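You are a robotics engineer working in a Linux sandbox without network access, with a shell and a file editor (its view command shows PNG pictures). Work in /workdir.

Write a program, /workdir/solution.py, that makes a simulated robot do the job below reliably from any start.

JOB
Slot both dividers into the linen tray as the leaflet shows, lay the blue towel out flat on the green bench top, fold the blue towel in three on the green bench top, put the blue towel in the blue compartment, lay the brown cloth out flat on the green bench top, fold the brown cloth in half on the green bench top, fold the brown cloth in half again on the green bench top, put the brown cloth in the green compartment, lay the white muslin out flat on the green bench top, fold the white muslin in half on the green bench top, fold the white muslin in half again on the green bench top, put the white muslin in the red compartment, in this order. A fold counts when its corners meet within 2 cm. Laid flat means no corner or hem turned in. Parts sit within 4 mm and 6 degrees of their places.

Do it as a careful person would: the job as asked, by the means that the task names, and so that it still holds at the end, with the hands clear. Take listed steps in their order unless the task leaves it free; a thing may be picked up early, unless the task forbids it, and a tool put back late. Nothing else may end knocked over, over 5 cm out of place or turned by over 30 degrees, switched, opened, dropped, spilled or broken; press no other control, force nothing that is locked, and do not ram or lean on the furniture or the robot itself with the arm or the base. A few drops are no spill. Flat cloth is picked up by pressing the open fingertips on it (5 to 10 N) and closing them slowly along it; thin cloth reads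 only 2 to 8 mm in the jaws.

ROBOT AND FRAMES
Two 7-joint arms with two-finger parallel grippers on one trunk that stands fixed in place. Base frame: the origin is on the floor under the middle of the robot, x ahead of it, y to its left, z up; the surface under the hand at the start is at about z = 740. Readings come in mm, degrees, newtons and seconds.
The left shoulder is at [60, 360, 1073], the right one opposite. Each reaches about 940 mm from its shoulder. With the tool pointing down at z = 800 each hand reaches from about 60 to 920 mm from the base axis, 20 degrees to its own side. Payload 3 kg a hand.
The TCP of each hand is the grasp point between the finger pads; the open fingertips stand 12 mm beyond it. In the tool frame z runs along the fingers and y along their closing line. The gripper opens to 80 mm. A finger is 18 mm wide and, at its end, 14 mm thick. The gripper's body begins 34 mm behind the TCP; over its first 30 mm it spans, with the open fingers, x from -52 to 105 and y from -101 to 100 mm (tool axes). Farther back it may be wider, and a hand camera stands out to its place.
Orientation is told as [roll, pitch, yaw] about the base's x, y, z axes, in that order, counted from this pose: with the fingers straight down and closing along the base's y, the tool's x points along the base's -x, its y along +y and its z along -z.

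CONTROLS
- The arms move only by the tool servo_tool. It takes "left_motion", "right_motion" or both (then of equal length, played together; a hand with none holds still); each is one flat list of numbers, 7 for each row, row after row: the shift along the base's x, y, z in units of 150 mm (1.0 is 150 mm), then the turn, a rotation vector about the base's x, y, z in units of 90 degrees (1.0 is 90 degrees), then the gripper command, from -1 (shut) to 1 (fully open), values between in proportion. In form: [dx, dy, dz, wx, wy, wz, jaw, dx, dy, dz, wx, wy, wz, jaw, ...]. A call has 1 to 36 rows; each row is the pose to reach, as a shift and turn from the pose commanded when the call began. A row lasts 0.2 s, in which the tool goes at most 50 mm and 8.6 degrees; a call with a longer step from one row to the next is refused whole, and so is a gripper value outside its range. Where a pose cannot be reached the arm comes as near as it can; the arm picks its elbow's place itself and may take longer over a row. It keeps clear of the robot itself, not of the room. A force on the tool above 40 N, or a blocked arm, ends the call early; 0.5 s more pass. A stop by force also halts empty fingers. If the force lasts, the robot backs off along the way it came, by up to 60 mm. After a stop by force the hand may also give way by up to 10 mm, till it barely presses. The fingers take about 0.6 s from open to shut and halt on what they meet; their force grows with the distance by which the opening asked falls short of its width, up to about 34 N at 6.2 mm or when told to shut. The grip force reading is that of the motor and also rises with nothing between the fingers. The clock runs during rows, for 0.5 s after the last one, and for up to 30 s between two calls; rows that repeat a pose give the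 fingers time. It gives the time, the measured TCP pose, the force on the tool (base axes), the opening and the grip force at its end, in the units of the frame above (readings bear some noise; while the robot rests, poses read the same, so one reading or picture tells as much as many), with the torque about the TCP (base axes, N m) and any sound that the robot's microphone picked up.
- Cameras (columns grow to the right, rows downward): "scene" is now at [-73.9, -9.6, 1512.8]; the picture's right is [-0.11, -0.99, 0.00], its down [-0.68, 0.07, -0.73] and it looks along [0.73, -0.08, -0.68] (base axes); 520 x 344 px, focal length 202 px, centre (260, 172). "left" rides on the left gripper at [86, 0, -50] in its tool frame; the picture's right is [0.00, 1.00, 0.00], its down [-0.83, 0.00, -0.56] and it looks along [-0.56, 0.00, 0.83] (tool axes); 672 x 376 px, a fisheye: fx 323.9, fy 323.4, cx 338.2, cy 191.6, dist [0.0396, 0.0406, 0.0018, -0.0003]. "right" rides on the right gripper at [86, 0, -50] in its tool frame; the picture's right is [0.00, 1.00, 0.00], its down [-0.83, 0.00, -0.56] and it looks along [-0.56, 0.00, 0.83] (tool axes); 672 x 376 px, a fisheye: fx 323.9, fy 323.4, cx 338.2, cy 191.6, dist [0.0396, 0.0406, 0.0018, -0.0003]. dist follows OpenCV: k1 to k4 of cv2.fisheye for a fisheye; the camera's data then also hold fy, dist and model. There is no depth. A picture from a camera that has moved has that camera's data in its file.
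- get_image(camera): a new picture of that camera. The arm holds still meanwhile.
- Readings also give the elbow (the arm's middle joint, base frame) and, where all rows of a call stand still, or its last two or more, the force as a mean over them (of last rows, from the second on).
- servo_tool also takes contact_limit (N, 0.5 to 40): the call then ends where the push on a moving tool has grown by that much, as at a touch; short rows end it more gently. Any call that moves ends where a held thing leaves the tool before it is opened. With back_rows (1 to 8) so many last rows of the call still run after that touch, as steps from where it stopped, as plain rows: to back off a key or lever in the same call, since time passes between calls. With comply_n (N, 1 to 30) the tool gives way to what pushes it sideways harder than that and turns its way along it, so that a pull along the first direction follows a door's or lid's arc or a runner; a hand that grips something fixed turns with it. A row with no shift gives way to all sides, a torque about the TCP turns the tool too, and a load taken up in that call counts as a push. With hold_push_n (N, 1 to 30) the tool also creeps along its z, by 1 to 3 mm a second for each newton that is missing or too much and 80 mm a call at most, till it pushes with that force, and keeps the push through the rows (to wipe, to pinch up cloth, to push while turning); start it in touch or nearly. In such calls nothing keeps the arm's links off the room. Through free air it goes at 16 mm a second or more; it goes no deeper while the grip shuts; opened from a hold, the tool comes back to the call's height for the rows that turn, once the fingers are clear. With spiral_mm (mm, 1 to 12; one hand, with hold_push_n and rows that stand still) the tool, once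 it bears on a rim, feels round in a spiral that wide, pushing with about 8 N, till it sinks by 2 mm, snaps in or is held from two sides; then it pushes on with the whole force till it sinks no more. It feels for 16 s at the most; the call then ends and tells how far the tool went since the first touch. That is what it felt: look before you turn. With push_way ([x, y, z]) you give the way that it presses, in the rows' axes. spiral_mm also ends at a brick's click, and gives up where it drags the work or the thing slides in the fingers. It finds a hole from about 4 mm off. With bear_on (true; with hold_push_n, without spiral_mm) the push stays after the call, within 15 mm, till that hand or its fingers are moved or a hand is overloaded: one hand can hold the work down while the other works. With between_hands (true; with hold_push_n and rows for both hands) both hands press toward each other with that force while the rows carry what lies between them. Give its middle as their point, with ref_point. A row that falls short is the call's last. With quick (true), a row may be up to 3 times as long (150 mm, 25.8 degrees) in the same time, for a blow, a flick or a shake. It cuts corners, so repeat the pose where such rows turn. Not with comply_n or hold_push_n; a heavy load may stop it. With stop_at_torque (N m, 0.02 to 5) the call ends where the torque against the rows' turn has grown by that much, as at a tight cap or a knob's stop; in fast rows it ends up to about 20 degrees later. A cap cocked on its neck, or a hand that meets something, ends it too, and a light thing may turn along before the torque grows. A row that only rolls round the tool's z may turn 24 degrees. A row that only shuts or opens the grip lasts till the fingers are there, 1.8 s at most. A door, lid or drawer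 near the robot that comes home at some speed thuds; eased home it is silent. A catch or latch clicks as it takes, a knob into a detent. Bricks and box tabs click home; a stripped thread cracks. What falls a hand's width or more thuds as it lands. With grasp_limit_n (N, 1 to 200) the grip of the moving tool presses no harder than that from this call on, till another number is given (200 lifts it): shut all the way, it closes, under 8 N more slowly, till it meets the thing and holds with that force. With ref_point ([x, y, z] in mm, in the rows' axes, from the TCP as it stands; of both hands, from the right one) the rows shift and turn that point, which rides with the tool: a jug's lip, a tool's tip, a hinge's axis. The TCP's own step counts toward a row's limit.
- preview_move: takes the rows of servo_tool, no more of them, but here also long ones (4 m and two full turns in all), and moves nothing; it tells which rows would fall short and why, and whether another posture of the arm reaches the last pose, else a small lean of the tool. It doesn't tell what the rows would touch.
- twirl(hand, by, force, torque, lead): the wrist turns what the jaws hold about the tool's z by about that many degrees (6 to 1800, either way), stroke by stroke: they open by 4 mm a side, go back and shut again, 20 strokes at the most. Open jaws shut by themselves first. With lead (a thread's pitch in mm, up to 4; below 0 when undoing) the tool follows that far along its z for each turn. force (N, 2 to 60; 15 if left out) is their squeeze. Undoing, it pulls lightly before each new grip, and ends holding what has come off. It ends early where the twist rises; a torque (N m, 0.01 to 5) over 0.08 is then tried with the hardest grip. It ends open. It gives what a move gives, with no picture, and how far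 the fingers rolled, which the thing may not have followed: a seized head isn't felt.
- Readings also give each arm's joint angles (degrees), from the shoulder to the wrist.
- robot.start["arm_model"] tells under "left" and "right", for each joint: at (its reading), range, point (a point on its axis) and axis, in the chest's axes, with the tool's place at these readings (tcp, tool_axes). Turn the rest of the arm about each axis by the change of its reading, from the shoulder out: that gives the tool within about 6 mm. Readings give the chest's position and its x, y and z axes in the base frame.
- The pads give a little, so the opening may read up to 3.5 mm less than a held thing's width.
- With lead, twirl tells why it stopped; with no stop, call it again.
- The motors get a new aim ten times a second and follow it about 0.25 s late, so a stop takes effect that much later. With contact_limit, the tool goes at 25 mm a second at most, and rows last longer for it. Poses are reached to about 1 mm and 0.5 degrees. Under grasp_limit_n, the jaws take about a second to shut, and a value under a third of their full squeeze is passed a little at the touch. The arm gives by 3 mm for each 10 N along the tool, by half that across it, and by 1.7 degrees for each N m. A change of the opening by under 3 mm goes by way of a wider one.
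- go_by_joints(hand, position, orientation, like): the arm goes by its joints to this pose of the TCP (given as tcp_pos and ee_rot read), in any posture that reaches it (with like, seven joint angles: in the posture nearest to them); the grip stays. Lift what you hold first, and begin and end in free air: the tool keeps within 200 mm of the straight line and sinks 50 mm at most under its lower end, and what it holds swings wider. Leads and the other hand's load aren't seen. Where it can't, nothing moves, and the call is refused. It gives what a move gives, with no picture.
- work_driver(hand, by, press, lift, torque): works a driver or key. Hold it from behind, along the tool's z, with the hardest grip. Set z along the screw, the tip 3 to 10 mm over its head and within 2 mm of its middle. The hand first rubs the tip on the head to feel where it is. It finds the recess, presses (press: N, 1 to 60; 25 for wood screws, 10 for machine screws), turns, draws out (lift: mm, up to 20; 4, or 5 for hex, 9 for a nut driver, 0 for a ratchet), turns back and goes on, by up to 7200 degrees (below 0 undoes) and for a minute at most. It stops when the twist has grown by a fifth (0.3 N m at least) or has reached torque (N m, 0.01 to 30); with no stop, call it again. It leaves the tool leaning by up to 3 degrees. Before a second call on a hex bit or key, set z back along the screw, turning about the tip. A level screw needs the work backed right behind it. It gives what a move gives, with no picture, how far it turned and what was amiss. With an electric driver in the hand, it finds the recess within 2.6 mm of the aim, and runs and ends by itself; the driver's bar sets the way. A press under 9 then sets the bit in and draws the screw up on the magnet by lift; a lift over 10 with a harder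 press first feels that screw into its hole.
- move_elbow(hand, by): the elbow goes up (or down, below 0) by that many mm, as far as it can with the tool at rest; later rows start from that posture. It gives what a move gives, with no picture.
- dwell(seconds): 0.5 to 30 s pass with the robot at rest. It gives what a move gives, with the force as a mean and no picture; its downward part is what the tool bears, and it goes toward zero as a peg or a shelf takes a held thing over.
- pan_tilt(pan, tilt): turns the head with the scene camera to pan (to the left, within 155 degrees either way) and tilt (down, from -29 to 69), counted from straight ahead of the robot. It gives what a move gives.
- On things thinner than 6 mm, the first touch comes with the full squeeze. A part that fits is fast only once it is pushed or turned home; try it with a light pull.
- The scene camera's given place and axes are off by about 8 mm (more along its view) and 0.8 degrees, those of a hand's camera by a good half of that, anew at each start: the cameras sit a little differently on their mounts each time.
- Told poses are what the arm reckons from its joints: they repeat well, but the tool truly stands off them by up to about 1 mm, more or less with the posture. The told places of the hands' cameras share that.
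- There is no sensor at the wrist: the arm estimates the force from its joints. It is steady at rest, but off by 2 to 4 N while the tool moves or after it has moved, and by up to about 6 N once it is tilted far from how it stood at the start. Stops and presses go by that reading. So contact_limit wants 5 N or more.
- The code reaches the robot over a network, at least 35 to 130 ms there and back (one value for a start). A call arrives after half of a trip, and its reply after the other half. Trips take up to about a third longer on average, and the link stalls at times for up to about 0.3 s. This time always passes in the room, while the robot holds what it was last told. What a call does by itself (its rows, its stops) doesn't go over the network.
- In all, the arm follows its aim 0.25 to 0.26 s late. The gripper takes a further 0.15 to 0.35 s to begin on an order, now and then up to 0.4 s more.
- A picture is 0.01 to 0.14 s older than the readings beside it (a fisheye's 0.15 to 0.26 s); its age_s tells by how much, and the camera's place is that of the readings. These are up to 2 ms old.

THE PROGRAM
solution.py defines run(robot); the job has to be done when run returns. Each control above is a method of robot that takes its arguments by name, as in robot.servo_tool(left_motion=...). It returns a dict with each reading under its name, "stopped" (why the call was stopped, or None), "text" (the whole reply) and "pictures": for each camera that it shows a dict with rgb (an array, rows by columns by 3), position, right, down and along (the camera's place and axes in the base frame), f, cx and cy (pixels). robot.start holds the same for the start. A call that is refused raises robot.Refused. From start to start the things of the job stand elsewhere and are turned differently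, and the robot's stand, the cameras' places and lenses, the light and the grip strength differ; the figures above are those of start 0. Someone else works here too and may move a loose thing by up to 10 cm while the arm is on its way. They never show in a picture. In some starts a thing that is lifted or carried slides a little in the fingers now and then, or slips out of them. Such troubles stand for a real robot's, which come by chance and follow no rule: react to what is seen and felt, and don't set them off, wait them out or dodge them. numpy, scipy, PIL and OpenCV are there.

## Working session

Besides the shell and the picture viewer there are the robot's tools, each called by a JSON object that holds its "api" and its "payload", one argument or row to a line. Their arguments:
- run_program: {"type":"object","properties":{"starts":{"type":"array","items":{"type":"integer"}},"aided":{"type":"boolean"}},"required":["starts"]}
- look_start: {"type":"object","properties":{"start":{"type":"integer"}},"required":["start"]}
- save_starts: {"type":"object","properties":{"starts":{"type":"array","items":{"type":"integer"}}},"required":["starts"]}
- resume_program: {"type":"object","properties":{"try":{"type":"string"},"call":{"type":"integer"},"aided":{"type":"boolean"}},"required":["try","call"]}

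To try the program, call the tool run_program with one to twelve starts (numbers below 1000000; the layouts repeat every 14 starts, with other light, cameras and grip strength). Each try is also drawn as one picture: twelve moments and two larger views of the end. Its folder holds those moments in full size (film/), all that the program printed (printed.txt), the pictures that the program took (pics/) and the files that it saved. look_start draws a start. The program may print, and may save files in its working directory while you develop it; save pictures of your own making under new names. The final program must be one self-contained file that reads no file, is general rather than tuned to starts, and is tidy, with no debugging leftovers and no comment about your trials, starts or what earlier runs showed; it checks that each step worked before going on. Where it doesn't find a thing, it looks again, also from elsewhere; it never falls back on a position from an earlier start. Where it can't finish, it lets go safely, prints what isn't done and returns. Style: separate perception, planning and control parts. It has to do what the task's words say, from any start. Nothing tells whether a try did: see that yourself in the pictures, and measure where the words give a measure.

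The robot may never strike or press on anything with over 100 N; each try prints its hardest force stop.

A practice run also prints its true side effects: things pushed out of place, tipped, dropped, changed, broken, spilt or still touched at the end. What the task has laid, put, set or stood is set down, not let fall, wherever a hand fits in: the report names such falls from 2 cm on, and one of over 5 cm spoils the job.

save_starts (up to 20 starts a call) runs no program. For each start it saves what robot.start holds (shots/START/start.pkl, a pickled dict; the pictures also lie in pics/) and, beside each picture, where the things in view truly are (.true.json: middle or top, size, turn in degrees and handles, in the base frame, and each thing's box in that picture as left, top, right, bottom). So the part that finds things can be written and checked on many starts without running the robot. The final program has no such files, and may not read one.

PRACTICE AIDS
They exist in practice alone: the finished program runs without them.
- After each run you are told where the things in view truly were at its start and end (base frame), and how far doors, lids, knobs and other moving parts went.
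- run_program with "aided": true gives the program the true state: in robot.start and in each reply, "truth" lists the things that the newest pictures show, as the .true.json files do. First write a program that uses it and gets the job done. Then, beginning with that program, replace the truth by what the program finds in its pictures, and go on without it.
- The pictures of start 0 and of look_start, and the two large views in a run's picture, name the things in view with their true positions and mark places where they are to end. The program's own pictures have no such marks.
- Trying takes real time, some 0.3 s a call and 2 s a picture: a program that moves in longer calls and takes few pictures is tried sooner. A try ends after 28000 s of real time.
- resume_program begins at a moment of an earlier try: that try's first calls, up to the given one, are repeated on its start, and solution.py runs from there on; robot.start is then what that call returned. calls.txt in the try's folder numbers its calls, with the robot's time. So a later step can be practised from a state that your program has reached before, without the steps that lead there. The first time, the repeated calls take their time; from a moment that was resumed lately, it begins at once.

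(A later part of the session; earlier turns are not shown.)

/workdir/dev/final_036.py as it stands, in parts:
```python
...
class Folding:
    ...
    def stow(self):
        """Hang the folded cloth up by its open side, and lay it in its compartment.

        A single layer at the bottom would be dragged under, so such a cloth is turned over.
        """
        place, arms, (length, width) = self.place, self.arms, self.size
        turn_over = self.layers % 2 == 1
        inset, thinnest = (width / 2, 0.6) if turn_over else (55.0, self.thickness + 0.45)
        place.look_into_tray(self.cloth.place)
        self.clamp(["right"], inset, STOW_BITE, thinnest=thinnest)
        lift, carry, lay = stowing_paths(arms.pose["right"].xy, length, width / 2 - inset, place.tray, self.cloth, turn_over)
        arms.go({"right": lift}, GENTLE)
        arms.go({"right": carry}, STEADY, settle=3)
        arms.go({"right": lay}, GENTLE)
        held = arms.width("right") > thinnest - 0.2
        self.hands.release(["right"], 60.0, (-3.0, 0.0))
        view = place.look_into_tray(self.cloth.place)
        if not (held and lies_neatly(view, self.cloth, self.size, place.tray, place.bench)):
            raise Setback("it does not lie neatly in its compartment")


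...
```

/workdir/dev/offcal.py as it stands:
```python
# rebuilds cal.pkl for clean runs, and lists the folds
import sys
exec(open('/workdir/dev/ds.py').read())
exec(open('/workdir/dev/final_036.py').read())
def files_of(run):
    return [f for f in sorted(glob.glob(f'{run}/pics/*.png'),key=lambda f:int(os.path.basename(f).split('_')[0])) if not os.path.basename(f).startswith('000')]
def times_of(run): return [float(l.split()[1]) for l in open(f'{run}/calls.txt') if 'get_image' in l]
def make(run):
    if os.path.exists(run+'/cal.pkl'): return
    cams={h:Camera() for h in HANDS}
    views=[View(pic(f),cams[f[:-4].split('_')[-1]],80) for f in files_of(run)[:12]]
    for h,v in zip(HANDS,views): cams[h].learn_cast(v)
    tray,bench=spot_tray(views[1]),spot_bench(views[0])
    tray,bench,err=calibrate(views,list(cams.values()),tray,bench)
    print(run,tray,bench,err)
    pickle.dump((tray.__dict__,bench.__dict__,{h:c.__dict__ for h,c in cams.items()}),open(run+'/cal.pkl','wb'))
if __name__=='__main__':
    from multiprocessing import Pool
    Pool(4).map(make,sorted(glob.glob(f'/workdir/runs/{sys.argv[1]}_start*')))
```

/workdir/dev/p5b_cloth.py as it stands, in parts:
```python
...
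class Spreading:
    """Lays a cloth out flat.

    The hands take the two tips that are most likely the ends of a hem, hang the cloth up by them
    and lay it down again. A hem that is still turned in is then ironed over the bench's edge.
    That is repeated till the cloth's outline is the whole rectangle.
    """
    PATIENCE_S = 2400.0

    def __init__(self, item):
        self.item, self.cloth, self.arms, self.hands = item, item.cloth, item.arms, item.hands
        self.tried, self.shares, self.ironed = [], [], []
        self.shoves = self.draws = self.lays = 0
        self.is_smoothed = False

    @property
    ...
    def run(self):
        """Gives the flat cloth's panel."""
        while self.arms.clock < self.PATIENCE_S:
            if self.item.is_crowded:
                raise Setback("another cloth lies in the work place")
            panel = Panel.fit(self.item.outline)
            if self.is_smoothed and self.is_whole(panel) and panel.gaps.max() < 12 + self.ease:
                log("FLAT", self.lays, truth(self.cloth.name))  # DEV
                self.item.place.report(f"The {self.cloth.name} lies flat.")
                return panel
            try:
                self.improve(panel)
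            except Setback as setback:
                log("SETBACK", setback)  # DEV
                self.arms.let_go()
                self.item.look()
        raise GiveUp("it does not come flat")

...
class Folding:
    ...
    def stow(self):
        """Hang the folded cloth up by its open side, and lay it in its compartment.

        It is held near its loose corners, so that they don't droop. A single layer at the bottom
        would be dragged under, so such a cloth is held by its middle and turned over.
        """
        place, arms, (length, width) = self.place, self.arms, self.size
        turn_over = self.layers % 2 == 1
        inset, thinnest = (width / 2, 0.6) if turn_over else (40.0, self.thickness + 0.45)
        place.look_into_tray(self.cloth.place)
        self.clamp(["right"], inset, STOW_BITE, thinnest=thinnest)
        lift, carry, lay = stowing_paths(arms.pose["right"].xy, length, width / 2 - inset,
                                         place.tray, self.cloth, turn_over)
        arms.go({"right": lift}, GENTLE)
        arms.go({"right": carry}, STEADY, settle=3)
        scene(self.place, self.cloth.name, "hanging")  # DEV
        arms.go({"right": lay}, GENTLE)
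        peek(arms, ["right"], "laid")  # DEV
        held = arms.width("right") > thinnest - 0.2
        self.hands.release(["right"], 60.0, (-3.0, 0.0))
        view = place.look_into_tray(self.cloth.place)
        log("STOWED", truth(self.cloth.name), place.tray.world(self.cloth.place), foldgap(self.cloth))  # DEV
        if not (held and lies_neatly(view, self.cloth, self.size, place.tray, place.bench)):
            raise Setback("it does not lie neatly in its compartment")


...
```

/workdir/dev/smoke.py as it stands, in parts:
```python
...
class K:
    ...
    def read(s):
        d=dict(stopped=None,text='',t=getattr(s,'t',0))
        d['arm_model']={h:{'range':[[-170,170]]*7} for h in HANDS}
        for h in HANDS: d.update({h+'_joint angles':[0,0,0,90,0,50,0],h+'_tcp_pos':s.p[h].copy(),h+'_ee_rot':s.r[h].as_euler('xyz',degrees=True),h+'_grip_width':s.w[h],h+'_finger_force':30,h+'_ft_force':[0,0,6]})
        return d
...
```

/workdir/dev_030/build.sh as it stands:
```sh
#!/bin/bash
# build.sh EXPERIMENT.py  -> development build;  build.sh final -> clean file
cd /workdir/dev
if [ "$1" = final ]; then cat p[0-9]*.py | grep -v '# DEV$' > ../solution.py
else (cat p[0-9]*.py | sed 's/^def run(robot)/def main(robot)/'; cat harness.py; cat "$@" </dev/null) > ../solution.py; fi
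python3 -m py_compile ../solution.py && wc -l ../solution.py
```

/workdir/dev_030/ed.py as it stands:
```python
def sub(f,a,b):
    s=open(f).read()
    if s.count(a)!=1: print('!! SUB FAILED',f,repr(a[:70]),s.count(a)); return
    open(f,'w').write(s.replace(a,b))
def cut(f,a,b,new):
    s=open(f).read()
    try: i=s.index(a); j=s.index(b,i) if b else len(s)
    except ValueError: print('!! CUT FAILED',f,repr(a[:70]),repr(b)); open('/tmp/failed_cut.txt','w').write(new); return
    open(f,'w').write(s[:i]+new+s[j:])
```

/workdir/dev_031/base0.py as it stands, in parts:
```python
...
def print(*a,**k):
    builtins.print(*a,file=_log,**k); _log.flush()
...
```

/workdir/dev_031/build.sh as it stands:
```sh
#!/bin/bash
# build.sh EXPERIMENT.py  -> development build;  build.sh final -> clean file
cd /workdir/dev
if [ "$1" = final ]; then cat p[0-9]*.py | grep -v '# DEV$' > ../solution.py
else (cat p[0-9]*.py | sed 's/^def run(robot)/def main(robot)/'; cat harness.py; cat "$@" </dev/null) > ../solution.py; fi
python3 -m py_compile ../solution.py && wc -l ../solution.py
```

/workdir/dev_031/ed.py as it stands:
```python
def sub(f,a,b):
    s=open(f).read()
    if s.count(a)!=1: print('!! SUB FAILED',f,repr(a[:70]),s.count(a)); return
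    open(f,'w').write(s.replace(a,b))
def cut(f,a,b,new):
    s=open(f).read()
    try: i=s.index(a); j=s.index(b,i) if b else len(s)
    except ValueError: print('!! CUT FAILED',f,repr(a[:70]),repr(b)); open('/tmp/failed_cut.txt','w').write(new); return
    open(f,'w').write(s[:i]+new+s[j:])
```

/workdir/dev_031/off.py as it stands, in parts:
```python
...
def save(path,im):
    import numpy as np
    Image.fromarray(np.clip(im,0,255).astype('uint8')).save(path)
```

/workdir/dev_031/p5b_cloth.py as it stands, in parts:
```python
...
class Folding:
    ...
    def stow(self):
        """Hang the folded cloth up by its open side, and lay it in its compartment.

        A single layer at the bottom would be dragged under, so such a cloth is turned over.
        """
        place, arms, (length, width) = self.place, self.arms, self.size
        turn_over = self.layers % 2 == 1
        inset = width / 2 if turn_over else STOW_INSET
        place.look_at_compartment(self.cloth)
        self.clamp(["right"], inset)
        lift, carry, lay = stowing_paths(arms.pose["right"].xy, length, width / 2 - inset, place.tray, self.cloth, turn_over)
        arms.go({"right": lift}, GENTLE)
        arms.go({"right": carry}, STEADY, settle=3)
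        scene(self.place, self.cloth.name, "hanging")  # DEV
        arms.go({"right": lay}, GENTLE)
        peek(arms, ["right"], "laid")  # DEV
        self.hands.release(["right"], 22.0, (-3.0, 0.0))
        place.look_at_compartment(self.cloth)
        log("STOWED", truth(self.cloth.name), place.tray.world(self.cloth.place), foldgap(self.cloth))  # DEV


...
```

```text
   96 s  Trying again: the long divider did not find its slots.
  137 s  Trying again: the long divider did not find its slots.
  180 s  The long divider sits in its slots.
  218 s  The short divider sits in its slots.
  340 s  The blue towel lies flat.
  394 s  The blue towel is folded to 2 layers.
  455 s  The blue towel is folded to 3 layers.
  526 s  The blue towel lies in its compartment.
  811 s  The brown cloth lies flat.
  868 s  The brown cloth is folded to 2 layers.
  933 s  The brown cloth is folded to 4 layers.
  999 s  The brown cloth lies in its compartment.
 1164 s  The white muslin lies flat.
 1224 s  The white muslin is folded to 2 layers.
 1299 s  The white muslin is folded to 4 layers.
 1364 s  The white muslin lies in its compartment.
The dividers are in their slots, and the three cloths lie folded in their compartments.

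start 210: the program ran to its end; ended at 1800 s after 1012 calls; force stops 1, the hardest at 40 N; side effects: none; picture: runs/041_start210/film.png
truly, at the start (base frame, mm): long divider middle [783.0, -336.0, 761.0], turned -92.0 degrees; short divider middle [917.0, -207.0, 761.0], turned 4.0 degrees; blue towel middle [682.0, -182.0, 758.0], its own corners [[754.0, -91.0, 752.0], [655.0, -137.0, 741.0], [665.0, -208.0, 794.0], [711.0, -249.0, 741.0]], 24% lying open; green bench top top [913.0, -195.0, 740.0], turned -90.0 degrees; blue compartment top [756.0, -666.0, 746.0], turned -90.0 degrees; brown cloth middle [751.0, 73.0, 757.0], its own corners [[823.0, 69.0, 741.0], [734.0, 164.0, 767.0], [641.0, 83.0, 741.0], [829.0, -28.0, 741.0]], 35% lying open; green compartment top [847.0, -483.0, 746.0], turned -90.0 degrees; white muslin middle [728.0, 319.0, 756.0], its own corners [[786.0, 326.0, 741.0], [716.0, 360.0, 741.0], [587.0, 330.0, 741.0], [787.0, 220.0, 741.0]], 38% lying open; red compartment top [664.0, -483.0, 746.0], turned -90.0 degrees; gift box left front ear middle [623.0, -359.0, 581.0], turned to -0.0 degrees (shut 90.0, open 0.0); gift box left side middle [623.0, -257.0, 581.0], turned to 0.0 degrees (shut 90.0, open 0.0)
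truly, at the end (base frame, mm): long divider middle [760.0, -577.0, 767.0], turned -90.0 degrees; short divider middle [759.0, -485.0, 767.0], turned 0.0 degrees; blue towel middle [758.0, -669.0, 749.0], its own corners [[905.0, -729.0, 756.0], [612.0, -731.0, 754.0], [617.0, -606.0, 772.0], [904.0, -606.0, 760.0]], 35% lying open; green bench top top [913.0, -195.0, 740.0], turned -90.0 degrees; blue compartment top [760.0, -669.0, 746.0], turned -90.0 degrees; brown cloth middle [851.0, -491.0, 749.0], its own corners [[780.0, -552.0, 750.0], [780.0, -552.0, 752.0], [783.0, -556.0, 751.0], [783.0, -547.0, 748.0]], 25% lying open; green compartment top [851.0, -486.0, 746.0], turned -90.0 degrees; white muslin middle [668.0, -491.0, 750.0], its own corners [[595.0, -541.0, 757.0], [612.0, -541.0, 748.0], [594.0, -543.0, 752.0], [595.0, -537.0, 760.0]], 26% lying open; red compartment top [668.0, -486.0, 746.0], turned -90.0 degrees; linen tray middle [760.0, -577.0, 760.0], turned -90.0 degrees
truly, parts that move: gift box left front ear turns from 90 (shut) to 0 (open) degrees: -0 at the start, -0 to -0 on the way, -0 at the end; gift box left side turns from 90 (shut) to 0 (open) degrees: 0 at the start, 0 to 0 on the way, 0 at the end; gift box left back ear turns from 90 (shut) to 0 (open) degrees: 0 at the start, 0 to 0 on the way, 0 at the end; gift box left lid wing turns from 90 (shut) to 0 (open) degrees: 0 at the start, 0 to 0 on the way, 0 at the end
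   56 s  The long divider sits in its slots.
   93 s  The short divider sits in its slots.
  392 s  The blue towel lies flat.
  448 s  The blue towel is folded to 2 layers.
  499 s  The blue towel is folded to 3 layers.
  566 s  The blue towel lies in its compartment.
  758 s  The brown cloth lies flat.
  814 s  The brown cloth is folded to 2 layers.
  887 s  The brown cloth is folded to 4 layers.
  950 s  The brown cloth lies in its compartment.
 1076 s  The white muslin lies flat.
 1133 s  The white muslin is folded to 2 layers.
 1195 s  The white muslin is folded to 4 layers.
 1258 s  Trying again: it does not lie neatly in its compartment.
 1266 s  Trying again: it is not to be seen on the bench.
 1613 s  The white muslin lies flat.
 1669 s  The white muslin is folded to 2 layers.
 1731 s  The white muslin is folded to 4 layers.
 1796 s  The white muslin lies in its compartment.
The dividers are in their slots, and the three cloths lie folded in their compartments.

start 211: the program ran to its end; ended at 1236 s after 710 calls; force stops 0; side effects: none; picture: runs/041_start211/film.png
truly, at the start (base frame, mm): long divider middle [767.0, -244.0, 761.0], turned -93.0 degrees; short divider middle [872.0, -72.0, 761.0], turned -10.0 degrees; blue towel middle [721.0, -78.0, 759.0], its own corners [[780.0, 25.0, 743.0], [694.0, -36.0, 741.0], [650.0, -92.0, 775.0], [830.0, -178.0, 741.0]], 29% lying open; blue compartment top [756.0, -566.0, 746.0], turned -90.0 degrees; brown cloth middle [740.0, 169.0, 757.0], its own corners [[821.0, 200.0, 741.0], [735.0, 267.0, 767.0], [635.0, 155.0, 741.0], [835.0, 87.0, 742.0]], 38% lying open; green compartment top [847.0, -383.0, 746.0], turned -90.0 degrees; white muslin middle [725.0, 428.0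, 755.0], its own corners [[781.0, 446.0, 741.0], [722.0, 487.0, 752.0], [581.0, 422.0, 741.0], [795.0, 344.0, 741.0]], 37% lying open; red compartment top [664.0, -383.0, 746.0], turned -90.0 degrees; linen tray middle [756.0, -475.0, 760.0], turned -90.0 degrees; gift box left lid wing middle [634.0, 46.0, 581.0], turned to 0.0 degrees (shut 90.0, open 0.0)
truly, at the end (base frame, mm): long divider middle [770.0, -480.0, 767.0], turned -90.0 degrees; short divider middle [770.0, -387.0, 767.0], turned 0.0 degrees; blue towel middle [770.0, -572.0, 750.0], its own corners [[627.0, -513.0, 755.0], [916.0, -518.0, 762.0], [914.0, -625.0, 761.0], [619.0, -631.0, 752.0]], 34% lying open; green bench top top [913.0, -95.0, 740.0], turned -90.0 degrees; blue compartment top [769.0, -571.0, 746.0], turned -90.0 degrees; brown cloth middle [862.0, -400.0, 754.0], its own corners [[788.0, -449.0, 749.0], [795.0, -446.0, 750.0], [786.0, -449.0, 747.0], [790.0, -451.0, 749.0]], 21% lying open; green compartment top [861.0, -388.0, 746.0], turned -90.0 degrees; white muslin middle [678.0, -390.0, 749.0], its own corners [[608.0, -451.0, 752.0], [606.0, -443.0, 747.0], [607.0, -448.0, 748.0], [609.0, -453.0, 749.0]], 27% lying open; red compartment top [678.0, -388.0, 746.0], turned -90.0 degrees; linen tray middle [769.0, -479.0, 760.0], turned -90.0 degrees
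truly, parts that move: gift box left lid wing turns from 90 (shut) to 0 (open) degrees: 0 at the start, 0 to 0 on the way, 0 at the end; gift box left front ear turns from 90 (shut) to 0 (open) degrees: -0 at the start, -0 to -0 on the way, -0 at the end; gift box left side turns from 90 (shut) to 0 (open) degrees: 0 at the start, 0 to 0 on the way, 0 at the end; gift box left back ear turns from 90 (shut) to 0 (open) degrees: 0 at the start, 0 to 0 on the way, 0 at the end
   53 s  Trying again: the long divider did not find its slots.
   94 s  The long divider sits in its slots.
  132 s  The short divider sits in its slots.
  241 s  The blue towel lies flat.
  314 s  Trying again: the fold is not neat.
  463 s  The blue towel lies flat.
  501 s  The blue towel is folded to 2 layers.
  550 s  The blue towel is folded to 3 layers.
  616 s  The blue towel lies in its compartment.
  754 s  The brown cloth lies flat.
  810 s  The brown cloth is folded to 2 layers.
  880 s  The brown cloth is folded to 4 layers.
  940 s  The brown cloth lies in its compartment.
 1045 s  The white muslin lies flat.
 1100 s  The white muslin is folded to 2 layers.
 1173 s  The white muslin is folded to 4 layers.
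 1233 s  The white muslin lies in its compartment.
The dividers are in their slots, and the three cloths lie folded in their compartments.
```

```bash
cd /workdir; cmp solution.py dev/final_041.py && echo same; cat dev/t_st.py; grep -n "def lies_neatly" -A32 dev/p2*.py; ls runs/041_start200; for s in 200 201 202 203 204 205 206 207 208 209 210 211; do stat -c '%y %n' runs/041_start$s/film.png; done
```

```text
same
import sys,re
__name__='x'
exec(open('/workdir/dev/offcal.py').read())
from PIL import ImageDraw
tiles=[]
for run in sorted(glob.glob(f'/workdir/runs/{sys.argv[1]}_start*')):
    tray,bench,cams,es=load_run(run); T=times_of(run)
    for l in open(run+'/printed.txt'):
        m=re.match(r' *(\d+) s  (.*)',l)
        if not m or 'lies in its' not in m[2] or not any(c in m[2] for c in sys.argv[2].split(',')): continue
        t=int(m[1]); e=[e for e,tt in zip(es,T) if tt<t+1.1 and e['cam']=='right'][-1]
        cloth=[c for c in CLOTHS if c.name in m[2]][0]
        v=view_of(e,cams,60); c=tray.world(cloth.place); hx=200 if cloth.colour=='blue' else 105
        g=Grid(c[0]-hx,c[0]+hx,c[1]-105,c[1]+105,0.66)
        rgb,s=v.sample(g.points(750.0))
        im=Image.fromarray(rgb.clip(0,255).astype('uint8').transpose(1,0,2)[::-1])
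        ImageDraw.Draw(im).text((2,2),f"{run[-3:]} {t}",fill=(255,255,0)); tiles.append(im)
w,h=tiles[0].size; cols=1900//w
W=Image.new('RGB',(cols*w,(len(tiles)+cols-1)//cols*h))
for k,im in enumerate(tiles): W.paste(im,(k%cols*w,k//cols*h))
W.save('/tmp/a.png')
dev/p2c_cloth.py:149:def lies_neatly(view, cloth, size, tray, bench):
dev/p2c_cloth.py-150-    """Whether the cloth shows nowhere but in its compartment, and there as a rectangle of this size.
dev/p2c_cloth.py-151-
dev/p2c_cloth.py-152-    The blue towel cannot be told from its own floor.
dev/p2c_cloth.py-153-    """
dev/p2c_cloth.py-154-    grid, parts = cloth_by_floor(view, cloth, tray, bench)
dev/p2c_cloth.py-155-    inside = parts.pop(cloth.patch)
dev/p2c_cloth.py-156-    if cloth.colour != "blue":
dev/p2c_cloth.py-157-        parts.pop("blue patch")
dev/p2c_cloth.py-158-    astray, share = (area * grid.step ** 2 / np.prod(size) for area in (sum(map(np.sum, parts.values())), inside.sum()))
dev/p2c_cloth.py-159-    log("astray", astray, {k: int(v.sum() * 4) for k, v in parts.items()}, share)  # DEV
dev/p2c_cloth.py-160-    if share < 0.75 or (astray > 0.03 and (share < 0.88 or cloth.colour == "blue")):
dev/p2c_cloth.py-161-        return False
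dev/p2c_cloth.py-162-    sides = np.array(cv2.minAreaRect(grid.xy[blobs(inside)[0]].astype(np.float32))[1])
dev/p2c_cloth.py-163-    log("neat", sides, inside.sum() * grid.step ** 2 / np.prod(sides))  # DEV
dev/p2c_cloth.py-164-    return cloth.colour == "blue" or inside.sum() * grid.step ** 2 > 0.83 * np.prod(sides)
dev/p2c_cloth.py-165-
dev/p2c_cloth.py-166-
dev/p2c_cloth.py-167-def heap_spots(view, cloth, tray, bench):
dev/p2c_cloth.py-168-    """Spots where a cloth that lies in or on the tray may be pinched, the most rumpled first."""
dev/p2c_cloth.py-169-    grid, parts = cloth_by_floor(view, cloth, tray, bench)
dev/p2c_cloth.py-170-    if cloth.colour != "blue":
dev/p2c_cloth.py-171-        parts.pop("blue patch")
dev/p2c_cloth.py-172-    depth = ndimage.distance_transform_edt(np.any(list(parts.values()), axis=0)) * grid.step
dev/p2c_cloth.py-173-    shade = np.log(view.sample(grid.points(TRAY_FLOOR_Z))[0].sum(axis=-1) + 12)
dev/p2c_cloth.py-174-    rumple = ndimage.gaussian_filter(ndimage.gaussian_gradient_magnitude(shade, 1.5) * (depth > 8), 5)
dev/p2c_cloth.py-175-    merit = np.where(depth > 16, rumple * np.minimum(depth, 40), 0.0)
dev/p2c_cloth.py-176-    peaks = (merit == ndimage.maximum_filter(merit, 21)) & (merit > 0)
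dev/p2c_cloth.py-177-    return grid.xy[peaks][np.argsort(-merit[peaks])]
calls.txt
film
film.png
pics
printed.txt
solution.py
1970-01-01 00:00:00.000000000 +0000 runs/041_start200/film.png
1970-01-01 00:00:00.000000000 +0000 runs/041_start201/film.png
1970-01-01 00:00:00.000000000 +0000 runs/041_start202/film.png
1970-01-01 00:00:00.000000000 +0000 runs/041_start203/film.png
1970-01-01 00:00:00.000000000 +0000 runs/041_start204/film.png
1970-01-01 00:00:00.000000000 +0000 runs/041_start205/film.png
1970-01-01 00:00:00.000000000 +0000 runs/041_start206/film.png
1970-01-01 00:00:00.000000000 +0000 runs/041_start207/film.png
1970-01-01 00:00:00.000000000 +0000 runs/041_start208/film.png
1970-01-01 00:00:00.000000000 +0000 runs/041_start209/film.png
1970-01-01 00:00:00.000000000 +0000 runs/041_start210/film.png
1970-01-01 00:00:00.000000000 +0000 runs/041_start211/film.png
```

```bash
cd /workdir; cat dev/offcal.py; (time timeout 280 python3 dev/offcal.py 041) 2>&1 | tail -16
```

```text
# rebuilds cal.pkl for clean runs, and lists the folds
import sys
exec(open('/workdir/dev/ds.py').read())
exec(open('/workdir/dev/final_036.py').read())
def files_of(run):
    return [f for f in sorted(glob.glob(f'{run}/pics/*.png'),key=lambda f:int(os.path.basename(f).split('_')[0])) if not os.path.basename(f).startswith('000')]
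def times_of(run): return [float(l.split()[1]) for l in open(f'{run}/calls.txt') if 'get_image' in l]
def make(run):
    if os.path.exists(run+'/cal.pkl'): return
    cams={h:Camera() for h in HANDS}
    views=[View(pic(f),cams[f[:-4].split('_')[-1]],80) for f in files_of(run)[:12]]
    for h,v in zip(HANDS,views): cams[h].learn_cast(v)
    tray,bench=spot_tray(views[1]),spot_bench(views[0])
    tray,bench,err=calibrate(views,list(cams.values()),tray,bench)
    print(run,tray,bench,err)
    pickle.dump((tray.__dict__,bench.__dict__,{h:c.__dict__ for h,c in cams.items()}),open(run+'/cal.pkl','wb'))
if __name__=='__main__':
    from multiprocessing import Pool
    Pool(4).map(make,sorted(glob.glob(f'/workdir/runs/{sys.argv[1]}_start*')))
/workdir/runs/041_start203 Frame(origin=array([ 754.7483206, -574.5908128]), yaw=np.float64(-0.04417894210919276)) Frame(origin=array([539.02624385, 391.91778485]), yaw=np.float64(-0.02813132618408213)) 0.12342935658740993
/workdir/runs/041_start205 Frame(origin=array([ 754.94321051, -475.95451185]), yaw=np.float64(-0.07390741968356193)) Frame(origin=array([540.65384221, 495.09648515]), yaw=np.float64(-0.11832111551611803)) 0.19365225591769553
/workdir/runs/041_start208 Frame(origin=array([ 757.14216282, -624.32574365]), yaw=np.float64(-0.022637087382570913)) Frame(origin=array([540.5834901 , 343.88425691]), yaw=np.float64(0.039640339125768816)) 0.15507454300924078
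/workdir/runs/041_start202 Frame(origin=array([ 755.97750168, -623.93147046]), yaw=np.float64(0.05632306339949244)) Frame(origin=array([539.62673796, 340.71289065]), yaw=np.float64(0.01891110024252782)) 0.13428313402278402
/workdir/runs/041_start204 Frame(origin=array([ 756.5601697 , -575.06270536]), yaw=np.float64(-0.12172163295607626)) Frame(origin=array([541.09124338, 395.41625015]), yaw=np.float64(-0.011174491479386107)) 0.16484840097267606
/workdir/runs/041_start209 Frame(origin=array([ 754.50619827, -576.46425363]), yaw=np.float64(-0.15539306752550774)) Frame(origin=array([541.21967968, 395.68233485]), yaw=np.float64(-0.1547319331747621)) 0.1829655483796987
/workdir/runs/041_start200 Frame(origin=array([ 755.22423571, -576.55989583]), yaw=np.float64(-0.012978300139925833)) Frame(origin=array([539.34425855, 391.87045668]), yaw=np.float64(-0.020150510280497417)) 0.1435344511222384
/workdir/runs/041_start206 Frame(origin=array([ 755.01219417, -573.82762718]), yaw=np.float64(-0.027776992217632846)) Frame(origin=array([539.84745918, 392.05029132]), yaw=np.float64(-0.046601619509671795)) 0.2238015252642139
/workdir/runs/041_start210 Frame(origin=array([ 755.70919438, -576.20791482]), yaw=np.float64(-0.024702887711151325)) Frame(origin=array([539.63879683, 392.19586822]), yaw=np.float64(0.00628646495242241)) 0.20475845407260201

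real	0m33.728s
user	1m5.352s
sys	0m0.649s
```

```bash
cd /workdir; cat > dev/t_st2.py <<'EOF'
import sys,re
__name__='x'
exec(open('/workdir/dev/offcal.py').read())
from PIL import ImageDraw
tiles=[]
for run in sorted(glob.glob('/workdir/runs/041_start*')):
    fs=files_of(run); T=times_of(run); last=None
    for l in open(run+'/printed.txt'):
        m=re.match(r' *(\d+) s  (.*)',l)
        if not m: continue
        if 'neatly' in m[2] or 'muslin lies in its' in m[2]:
            t=int(m[1]); f=[f for f,tt in zip(fs,T) if tt<t+1.1 and 'right' in f][-1]
            im=Image.open(f).convert('RGB').crop((140,20,530,330)); ImageDraw.Draw(im).text((2,2),f"{run[-3:]} {t} {'REJECTED' if 'neatly' in m[2] else 'end'}",fill=(255,0,0)); tiles.append(('neatly' not in m[2],im))
tiles=[im for _,im in sorted(tiles,key=lambda t:t[0])]
w,h=tiles[0].size; cols=4
W=Image.new('RGB',(cols*w,(len(tiles)+cols-1)//cols*h))
for k,im in enumerate(tiles): W.paste(im,(k%cols*w,k//cols*h))
W.save('/tmp/a.png')
EOF
python3 dev/t_st2.py; cd runs; for r in 022_* 025_* 028_* 029_* 035_start53 038_start0 039_start122 039_start121; do echo $r $(grep -E "^\[" $r/log.txt | sed -n '1p;$p' | cut -c1-22); done
```

```text
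022_start6 [ 0 0s w 1] RE [116 269s w 550] EN
025_start6 [ 0 0s w 34] RE [ 69 216s w 259] EN
028_start6 [ 0 0s w 3] RE [ 93 268s w 323] EN
029_start2 [ 0 0s w 525] RE [ 73 315s w 877] EN
035_start53 [ 0 0s w 0] LA [633 1049s w 2463] EN
038_start0 [ 19 16s w 43] su [ 75 118s w 174] EN
039_start122 [ 0 0s w 0] LA [622 1094s w 1947] EN
039_start121 [ 0 0s w 0] LA [630 1100s w 2047] EN
```

View /tmp/a.png

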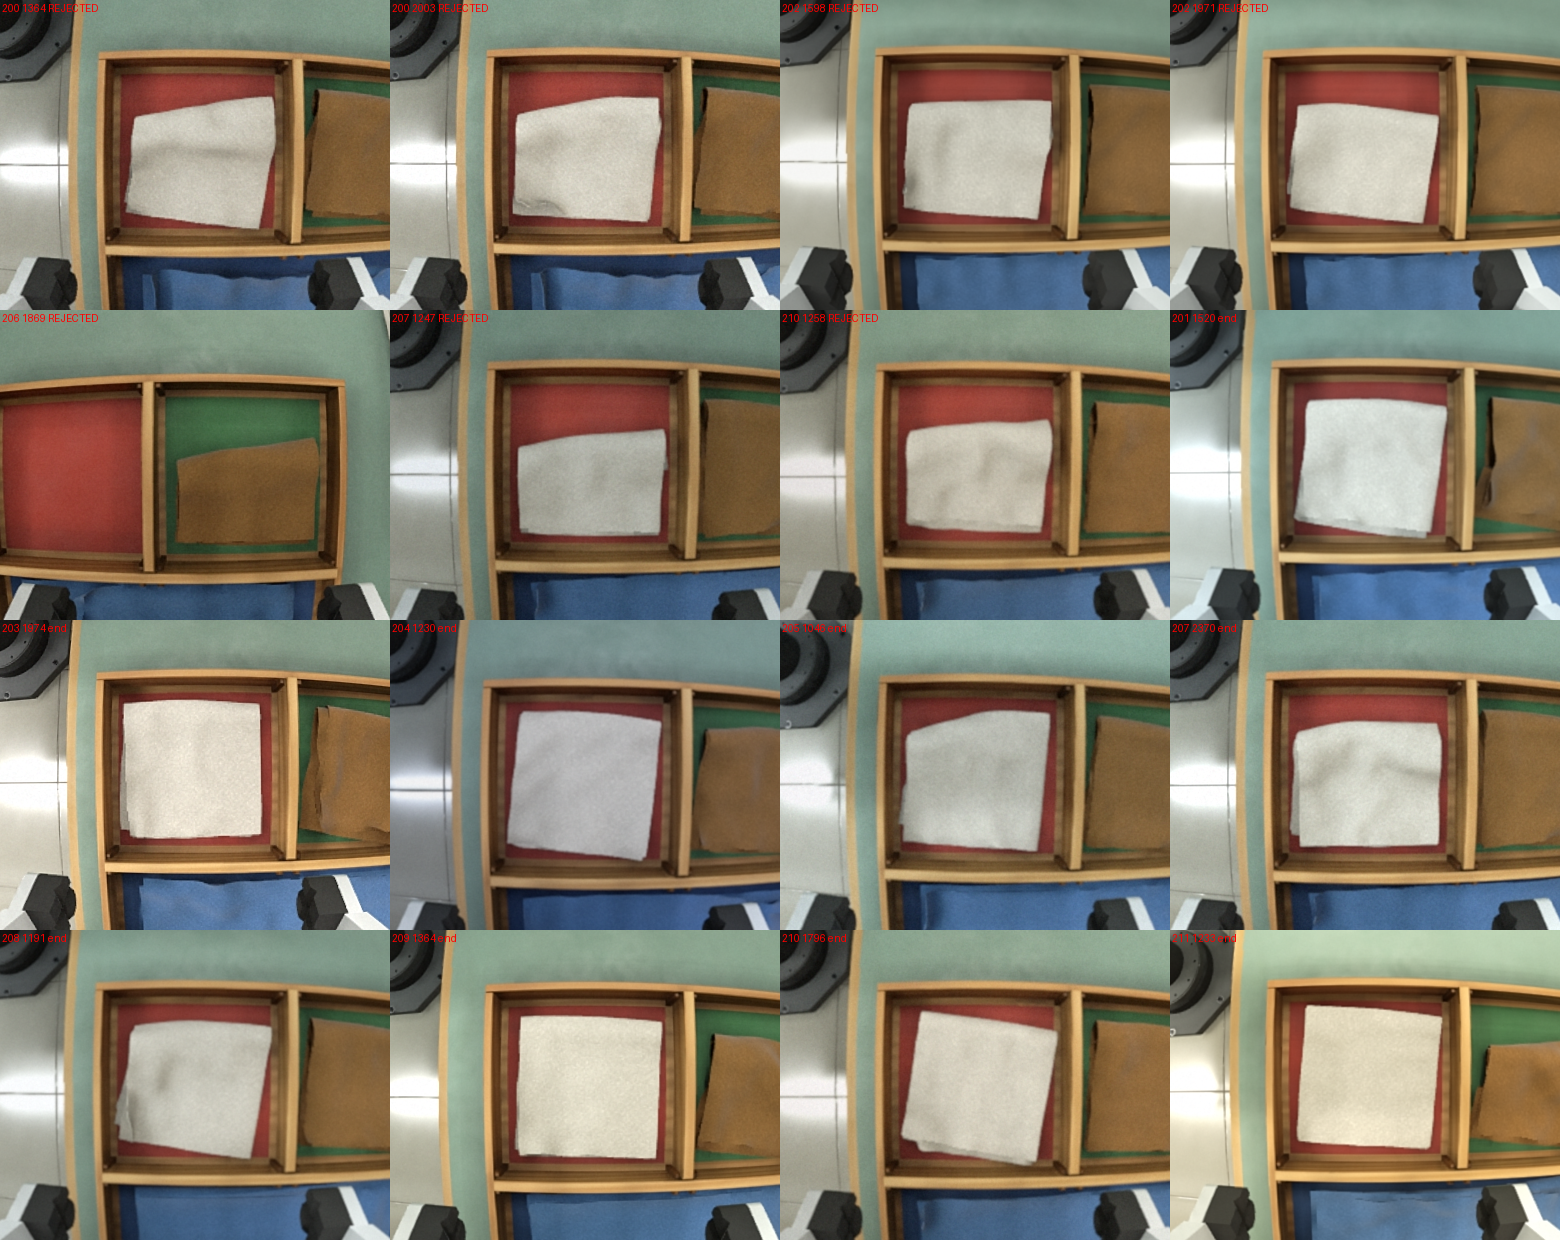

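```bash
cd /workdir/dev; cat > /tmp/x.py <<'EOF'
from ed import *
sub('p5b_cloth.py','(40.0, self.thickness + 0.45)','(55.0, self.thickness + 0.45)')
sub('p5b_cloth.py','''        It is held near its loose corners, so that they don't droop. A single layer at the bottom
        would be dragged under, so such a cloth is held by its middle and turned over.
''','''        A single layer at the bottom would be dragged under, so such a cloth is turned over.
''')
sub('p5b_cloth.py','PATIENCE_S = 2400.0','PATIENCE_S = 6000.0')
sub('p5b_cloth.py','"it does not come flat"','"it has not come flat in the time allowed"')
EOF
PYTHONPATH=. python3 /tmp/x.py; ./build.sh final; cd ..; diff dev/final_041.py solution.py; grep -cE "# DEV|truth|pickle|open\(" solution.py; cp solution.py dev/final_042.py
python3 - <<'EOF'
import numpy as np, itertools
D={'201b':[[784,-539,752],[787,-534,753],[772,-544,747],[783,-544,748]],'201w':[[595,-544,751],[602,-542,753],[591,-546,750],[593,-547,751]],
'203b':[[798,-540,764],[797,-544,767],[778,-547,753],[800,-549,758]],'203w':[[593,-548,752],[604,-557,747],[603,-555,750],[593,-547,747]],
'204b':[[777,-551,748],[787,-546,761],[785,-553,747],[780,-555,748]],'204w':[[596,-548,748],[594,-546,748],[594,-546,754],[603,-547,746]],
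'205b':[[784,-457,749],[779,-452,747],[778,-454,748],[785,-460,748]],'205w':[[596,-456,751],[594,-439,750],[591,-439,747],[601,-453,751]],
'207b':[[783,-560,751],[774,-554,748],[772,-558,752],[786,-564,749]],'207w':[[602,-561,754],[605,-560,747],[592,-550,748],[590,-546,748]],
'208b':[[783,-605,748],[780,-599,748],[778,-601,747],[789,-600,759]],'208w':[[589,-583,747],[594,-598,750],[611,-599,767],[604,-571,746]],
'209b':[[800,-546,756],[800,-540,755],[796,-550,747],[798,-550,748]],'209w':[[617,-551,747],[624,-554,761],[624,-552,762],[616,-549,747]],
'210b':[[780,-552,750],[780,-552,752],[783,-556,751],[783,-547,748]],'210w':[[595,-541,757],[612,-541,748],[594,-543,752],[595,-537,760]],
'211b':[[788,-449,749],[795,-446,750],[786,-449,747],[790,-451,749]],'211w':[[608,-451,752],[606,-443,747],[607,-448,748],[609,-453,749]]}
print({k:round(max(np.linalg.norm(np.subtract(a,b)) for a,b in itertools.combinations(v,2)),1) for k,v in D.items()})
EOF
```

```text
2571 ../solution.py
2235c2235
<     PATIENCE_S = 2400.0
---
>     PATIENCE_S = 6000.0
2262c2262
<         raise GiveUp("it does not come flat")
---
>         raise GiveUp("it has not come flat in the time allowed")
2522,2523c2522
<         It is held near its loose corners, so that they don't droop. A single layer at the bottom
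<         would be dragged under, so such a cloth is held by its middle and turned over.
---
>         A single layer at the bottom would be dragged under, so such a cloth is turned over.
2527c2526
<         inset, thinnest = (width / 2, 0.6) if turn_over else (40.0, self.thickness + 0.45)
---
>         inset, thinnest = (width / 2, 0.6) if turn_over else (55.0, self.thickness + 0.45)
0
{'201b': np.float64(19.0), '201w': np.float64(12.1), '203b': np.float64(23.9), '203w': np.float64(15.1), '204b': np.float64(17.3), '204w': np.float64(12.1), '205b': np.float64(10.0), '205w': np.float64(18.2), '207b': np.float64(15.7), '207w': np.float64(20.5), '208b': np.float64(16.3), '208w': np.float64(35.7), '209b': np.float64(13.4), '209w': np.float64(17.3), '210b': np.float64(9.5), '210w': np.float64(21.2), '211b': np.float64(9.9), '211w': np.float64(10.6)}
```

{"api": "run_program", "payload": {
  "starts": [219]
}}

```text
start 219: the program ran to its end; ended at 1164 s after 699 calls; force stops 0; side effects: none; picture: runs/042_start219/film.png
truly, at the start (base frame, mm): long divider middle [749.0, -235.0, 761.0], turned -92.0 degrees; short divider middle [856.0, -101.0, 761.0], turned -23.0 degrees; blue towel middle [726.0, -78.0, 758.0], its own corners [[799.0, 28.0, 749.0], [699.0, -31.0, 741.0], [679.0, -116.0, 788.0], [784.0, -156.0, 741.0]], 29% lying open; blue compartment top [756.0, -566.0, 746.0], turned -90.0 degrees; brown cloth middle [770.0, 180.0, 758.0], its own corners [[854.0, 245.0, 745.0], [758.0, 256.0, 773.0], [723.0, 196.0, 741.0], [852.0, 79.0, 741.0]], 31% lying open; green compartment top [847.0, -383.0, 746.0], turned -90.0 degrees; white muslin middle [719.0, 424.0, 755.0], its own corners [[772.0, 436.0, 741.0], [704.0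, 466.0, 752.0], [572.0, 409.0, 744.0], [797.0, 357.0, 741.0]], 37% lying open; red compartment top [664.0, -383.0, 746.0], turned -90.0 degrees; linen tray middle [756.0, -475.0, 760.0], turned -90.0 degrees; gift box left front ear middle [623.0, -259.0, 581.0], turned to -0.0 degrees (shut 90.0, open 0.0)
truly, at the end (base frame, mm): long divider middle [762.0, -478.0, 767.0], turned -90.0 degrees; short divider middle [762.0, -386.0, 767.0], turned 1.0 degrees; blue towel middle [759.0, -564.0, 749.0], its own corners [[907.0, -619.0, 749.0], [614.0, -624.0, 756.0], [615.0, -504.0, 768.0], [905.0, -507.0, 754.0]], 36% lying open; green bench top top [913.0, -95.0, 740.0], turned -90.0 degrees; blue compartment top [762.0, -569.0, 746.0], turned -90.0 degrees; brown cloth middle [849.0, -389.0, 750.0], its own corners [[783.0, -451.0, 752.0], [790.0, -449.0, 753.0], [776.0, -448.0, 747.0], [785.0, -453.0, 752.0]], 26% lying open; green compartment top [852.0, -386.0, 746.0], turned -90.0 degrees; white muslin middle [667.0, -387.0, 750.0], its own corners [[595.0, -436.0, 747.0], [598.0, -438.0, 754.0], [599.0, -454.0, 749.0], [602.0, -449.0, 757.0]], 26% lying open; red compartment top [669.0, -387.0, 746.0], turned -90.0 degrees; linen tray middle [761.0, -478.0, 760.0], turned -90.0 degrees
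truly, parts that move: gift box left front ear turns from 90 (shut) to 0 (open) degrees: -0 at the start, -0 to -0 on the way, -0 at the end; gift box left side turns from 90 (shut) to 0 (open) degrees: 0 at the start, 0 to 0 on the way, 0 at the end; gift box left back ear turns from 90 (shut) to 0 (open) degrees: 0 at the start, 0 to 0 on the way, 0 at the end; gift box left lid wing turns from 90 (shut) to 0 (open) degrees: 0 at the start, 0 to 0 on the way, 0 at the end
   56 s  The long divider sits in its slots.
   65 s  Trying again: the short divider does not stand.
   72 s  Trying again: the short divider does not stand.
   80 s  Trying again: the short divider does not stand.
   87 s  Trying again: the short divider does not stand.
   94 s  Trying again: the short divider does not stand.
  129 s  The short divider sits in its slots.
  229 s  The blue towel lies flat.
  284 s  The blue towel is folded to 2 layers.
  334 s  The blue towel is folded to 3 layers.
  399 s  The blue towel lies in its compartment.
  542 s  The brown cloth lies flat.
  596 s  The brown cloth is folded to 2 layers.
  656 s  The brown cloth is folded to 4 layers.
  716 s  The brown cloth lies in its compartment.
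  975 s  The white muslin lies flat.
 1030 s  The white muslin is folded to 2 layers.
 1101 s  The white muslin is folded to 4 layers.
 1161 s  The white muslin lies in its compartment.
The dividers are in their slots, and the three cloths lie folded in their compartments.
```

View /workdir/runs/042_start219/film.png

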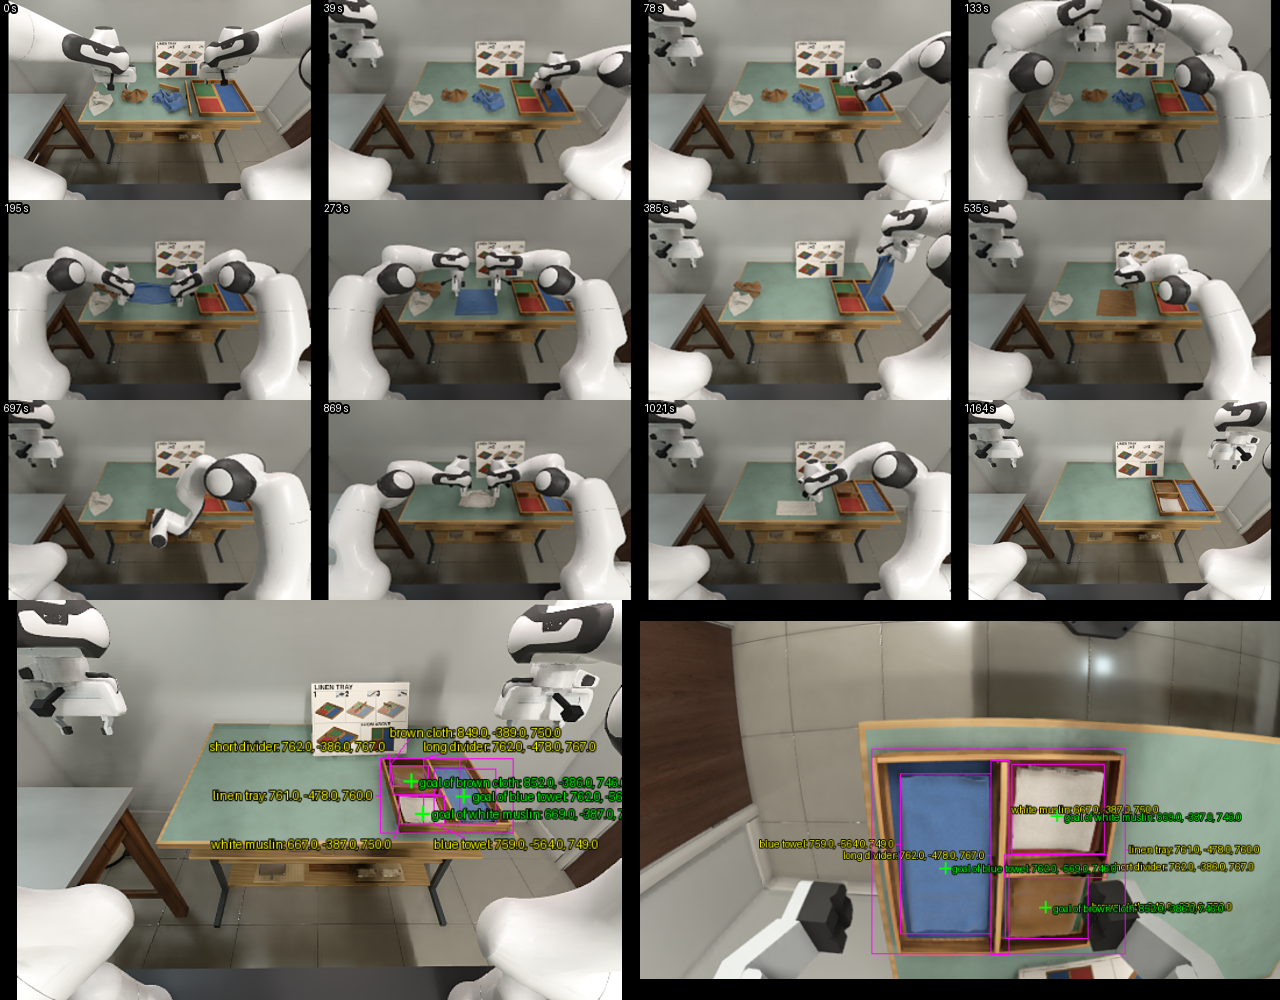

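```bash
cd /workdir; cmp solution.py runs/042_start219/solution.py && echo "solution.py is the file that ran"
python3 - <<'EOF'
import numpy as np, itertools, glob, os
from PIL import Image, ImageDraw
for k,v in {'brown':[[783,-451,752],[790,-449,753],[776,-448,747],[785,-453,752]],'white':[[595,-436,747],[598,-438,754],[599,-454,749],[602,-449,757]]}.items():
    print(k, round(max(np.linalg.norm(np.subtract(a,b)) for a,b in itertools.combinations(v,2)),1))
run='runs/042_start219'
fs=[f for f in sorted(glob.glob(run+'/pics/*.png'),key=lambda f:int(os.path.basename(f).split('_')[0])) if not os.path.basename(f).startswith('000')]
T=[float(l.split()[1]) for l in open(run+'/calls.txt') if 'get_image' in l]
sel=[(f,t) for f,t in zip(fs,T) if 57<t<73 or 94<t<104][:9]
W=Image.new('RGB',(3*560,3*313))
for k,(f,t) in enumerate(sel):
    im=Image.open(f).convert('RGB').resize((560,313)); ImageDraw.Draw(im).text((2,2),f'{t:.0f} s',fill=(255,0,0)); W.paste(im,(k%3*560,k//3*313))
W.save('/tmp/b.png')
EOF
grep -iE "force|stop" runs/041_start206/calls.txt | cut -c1-200 | head
```

```text
solution.py is the file that ran
brown 15.3
white 18.5
```

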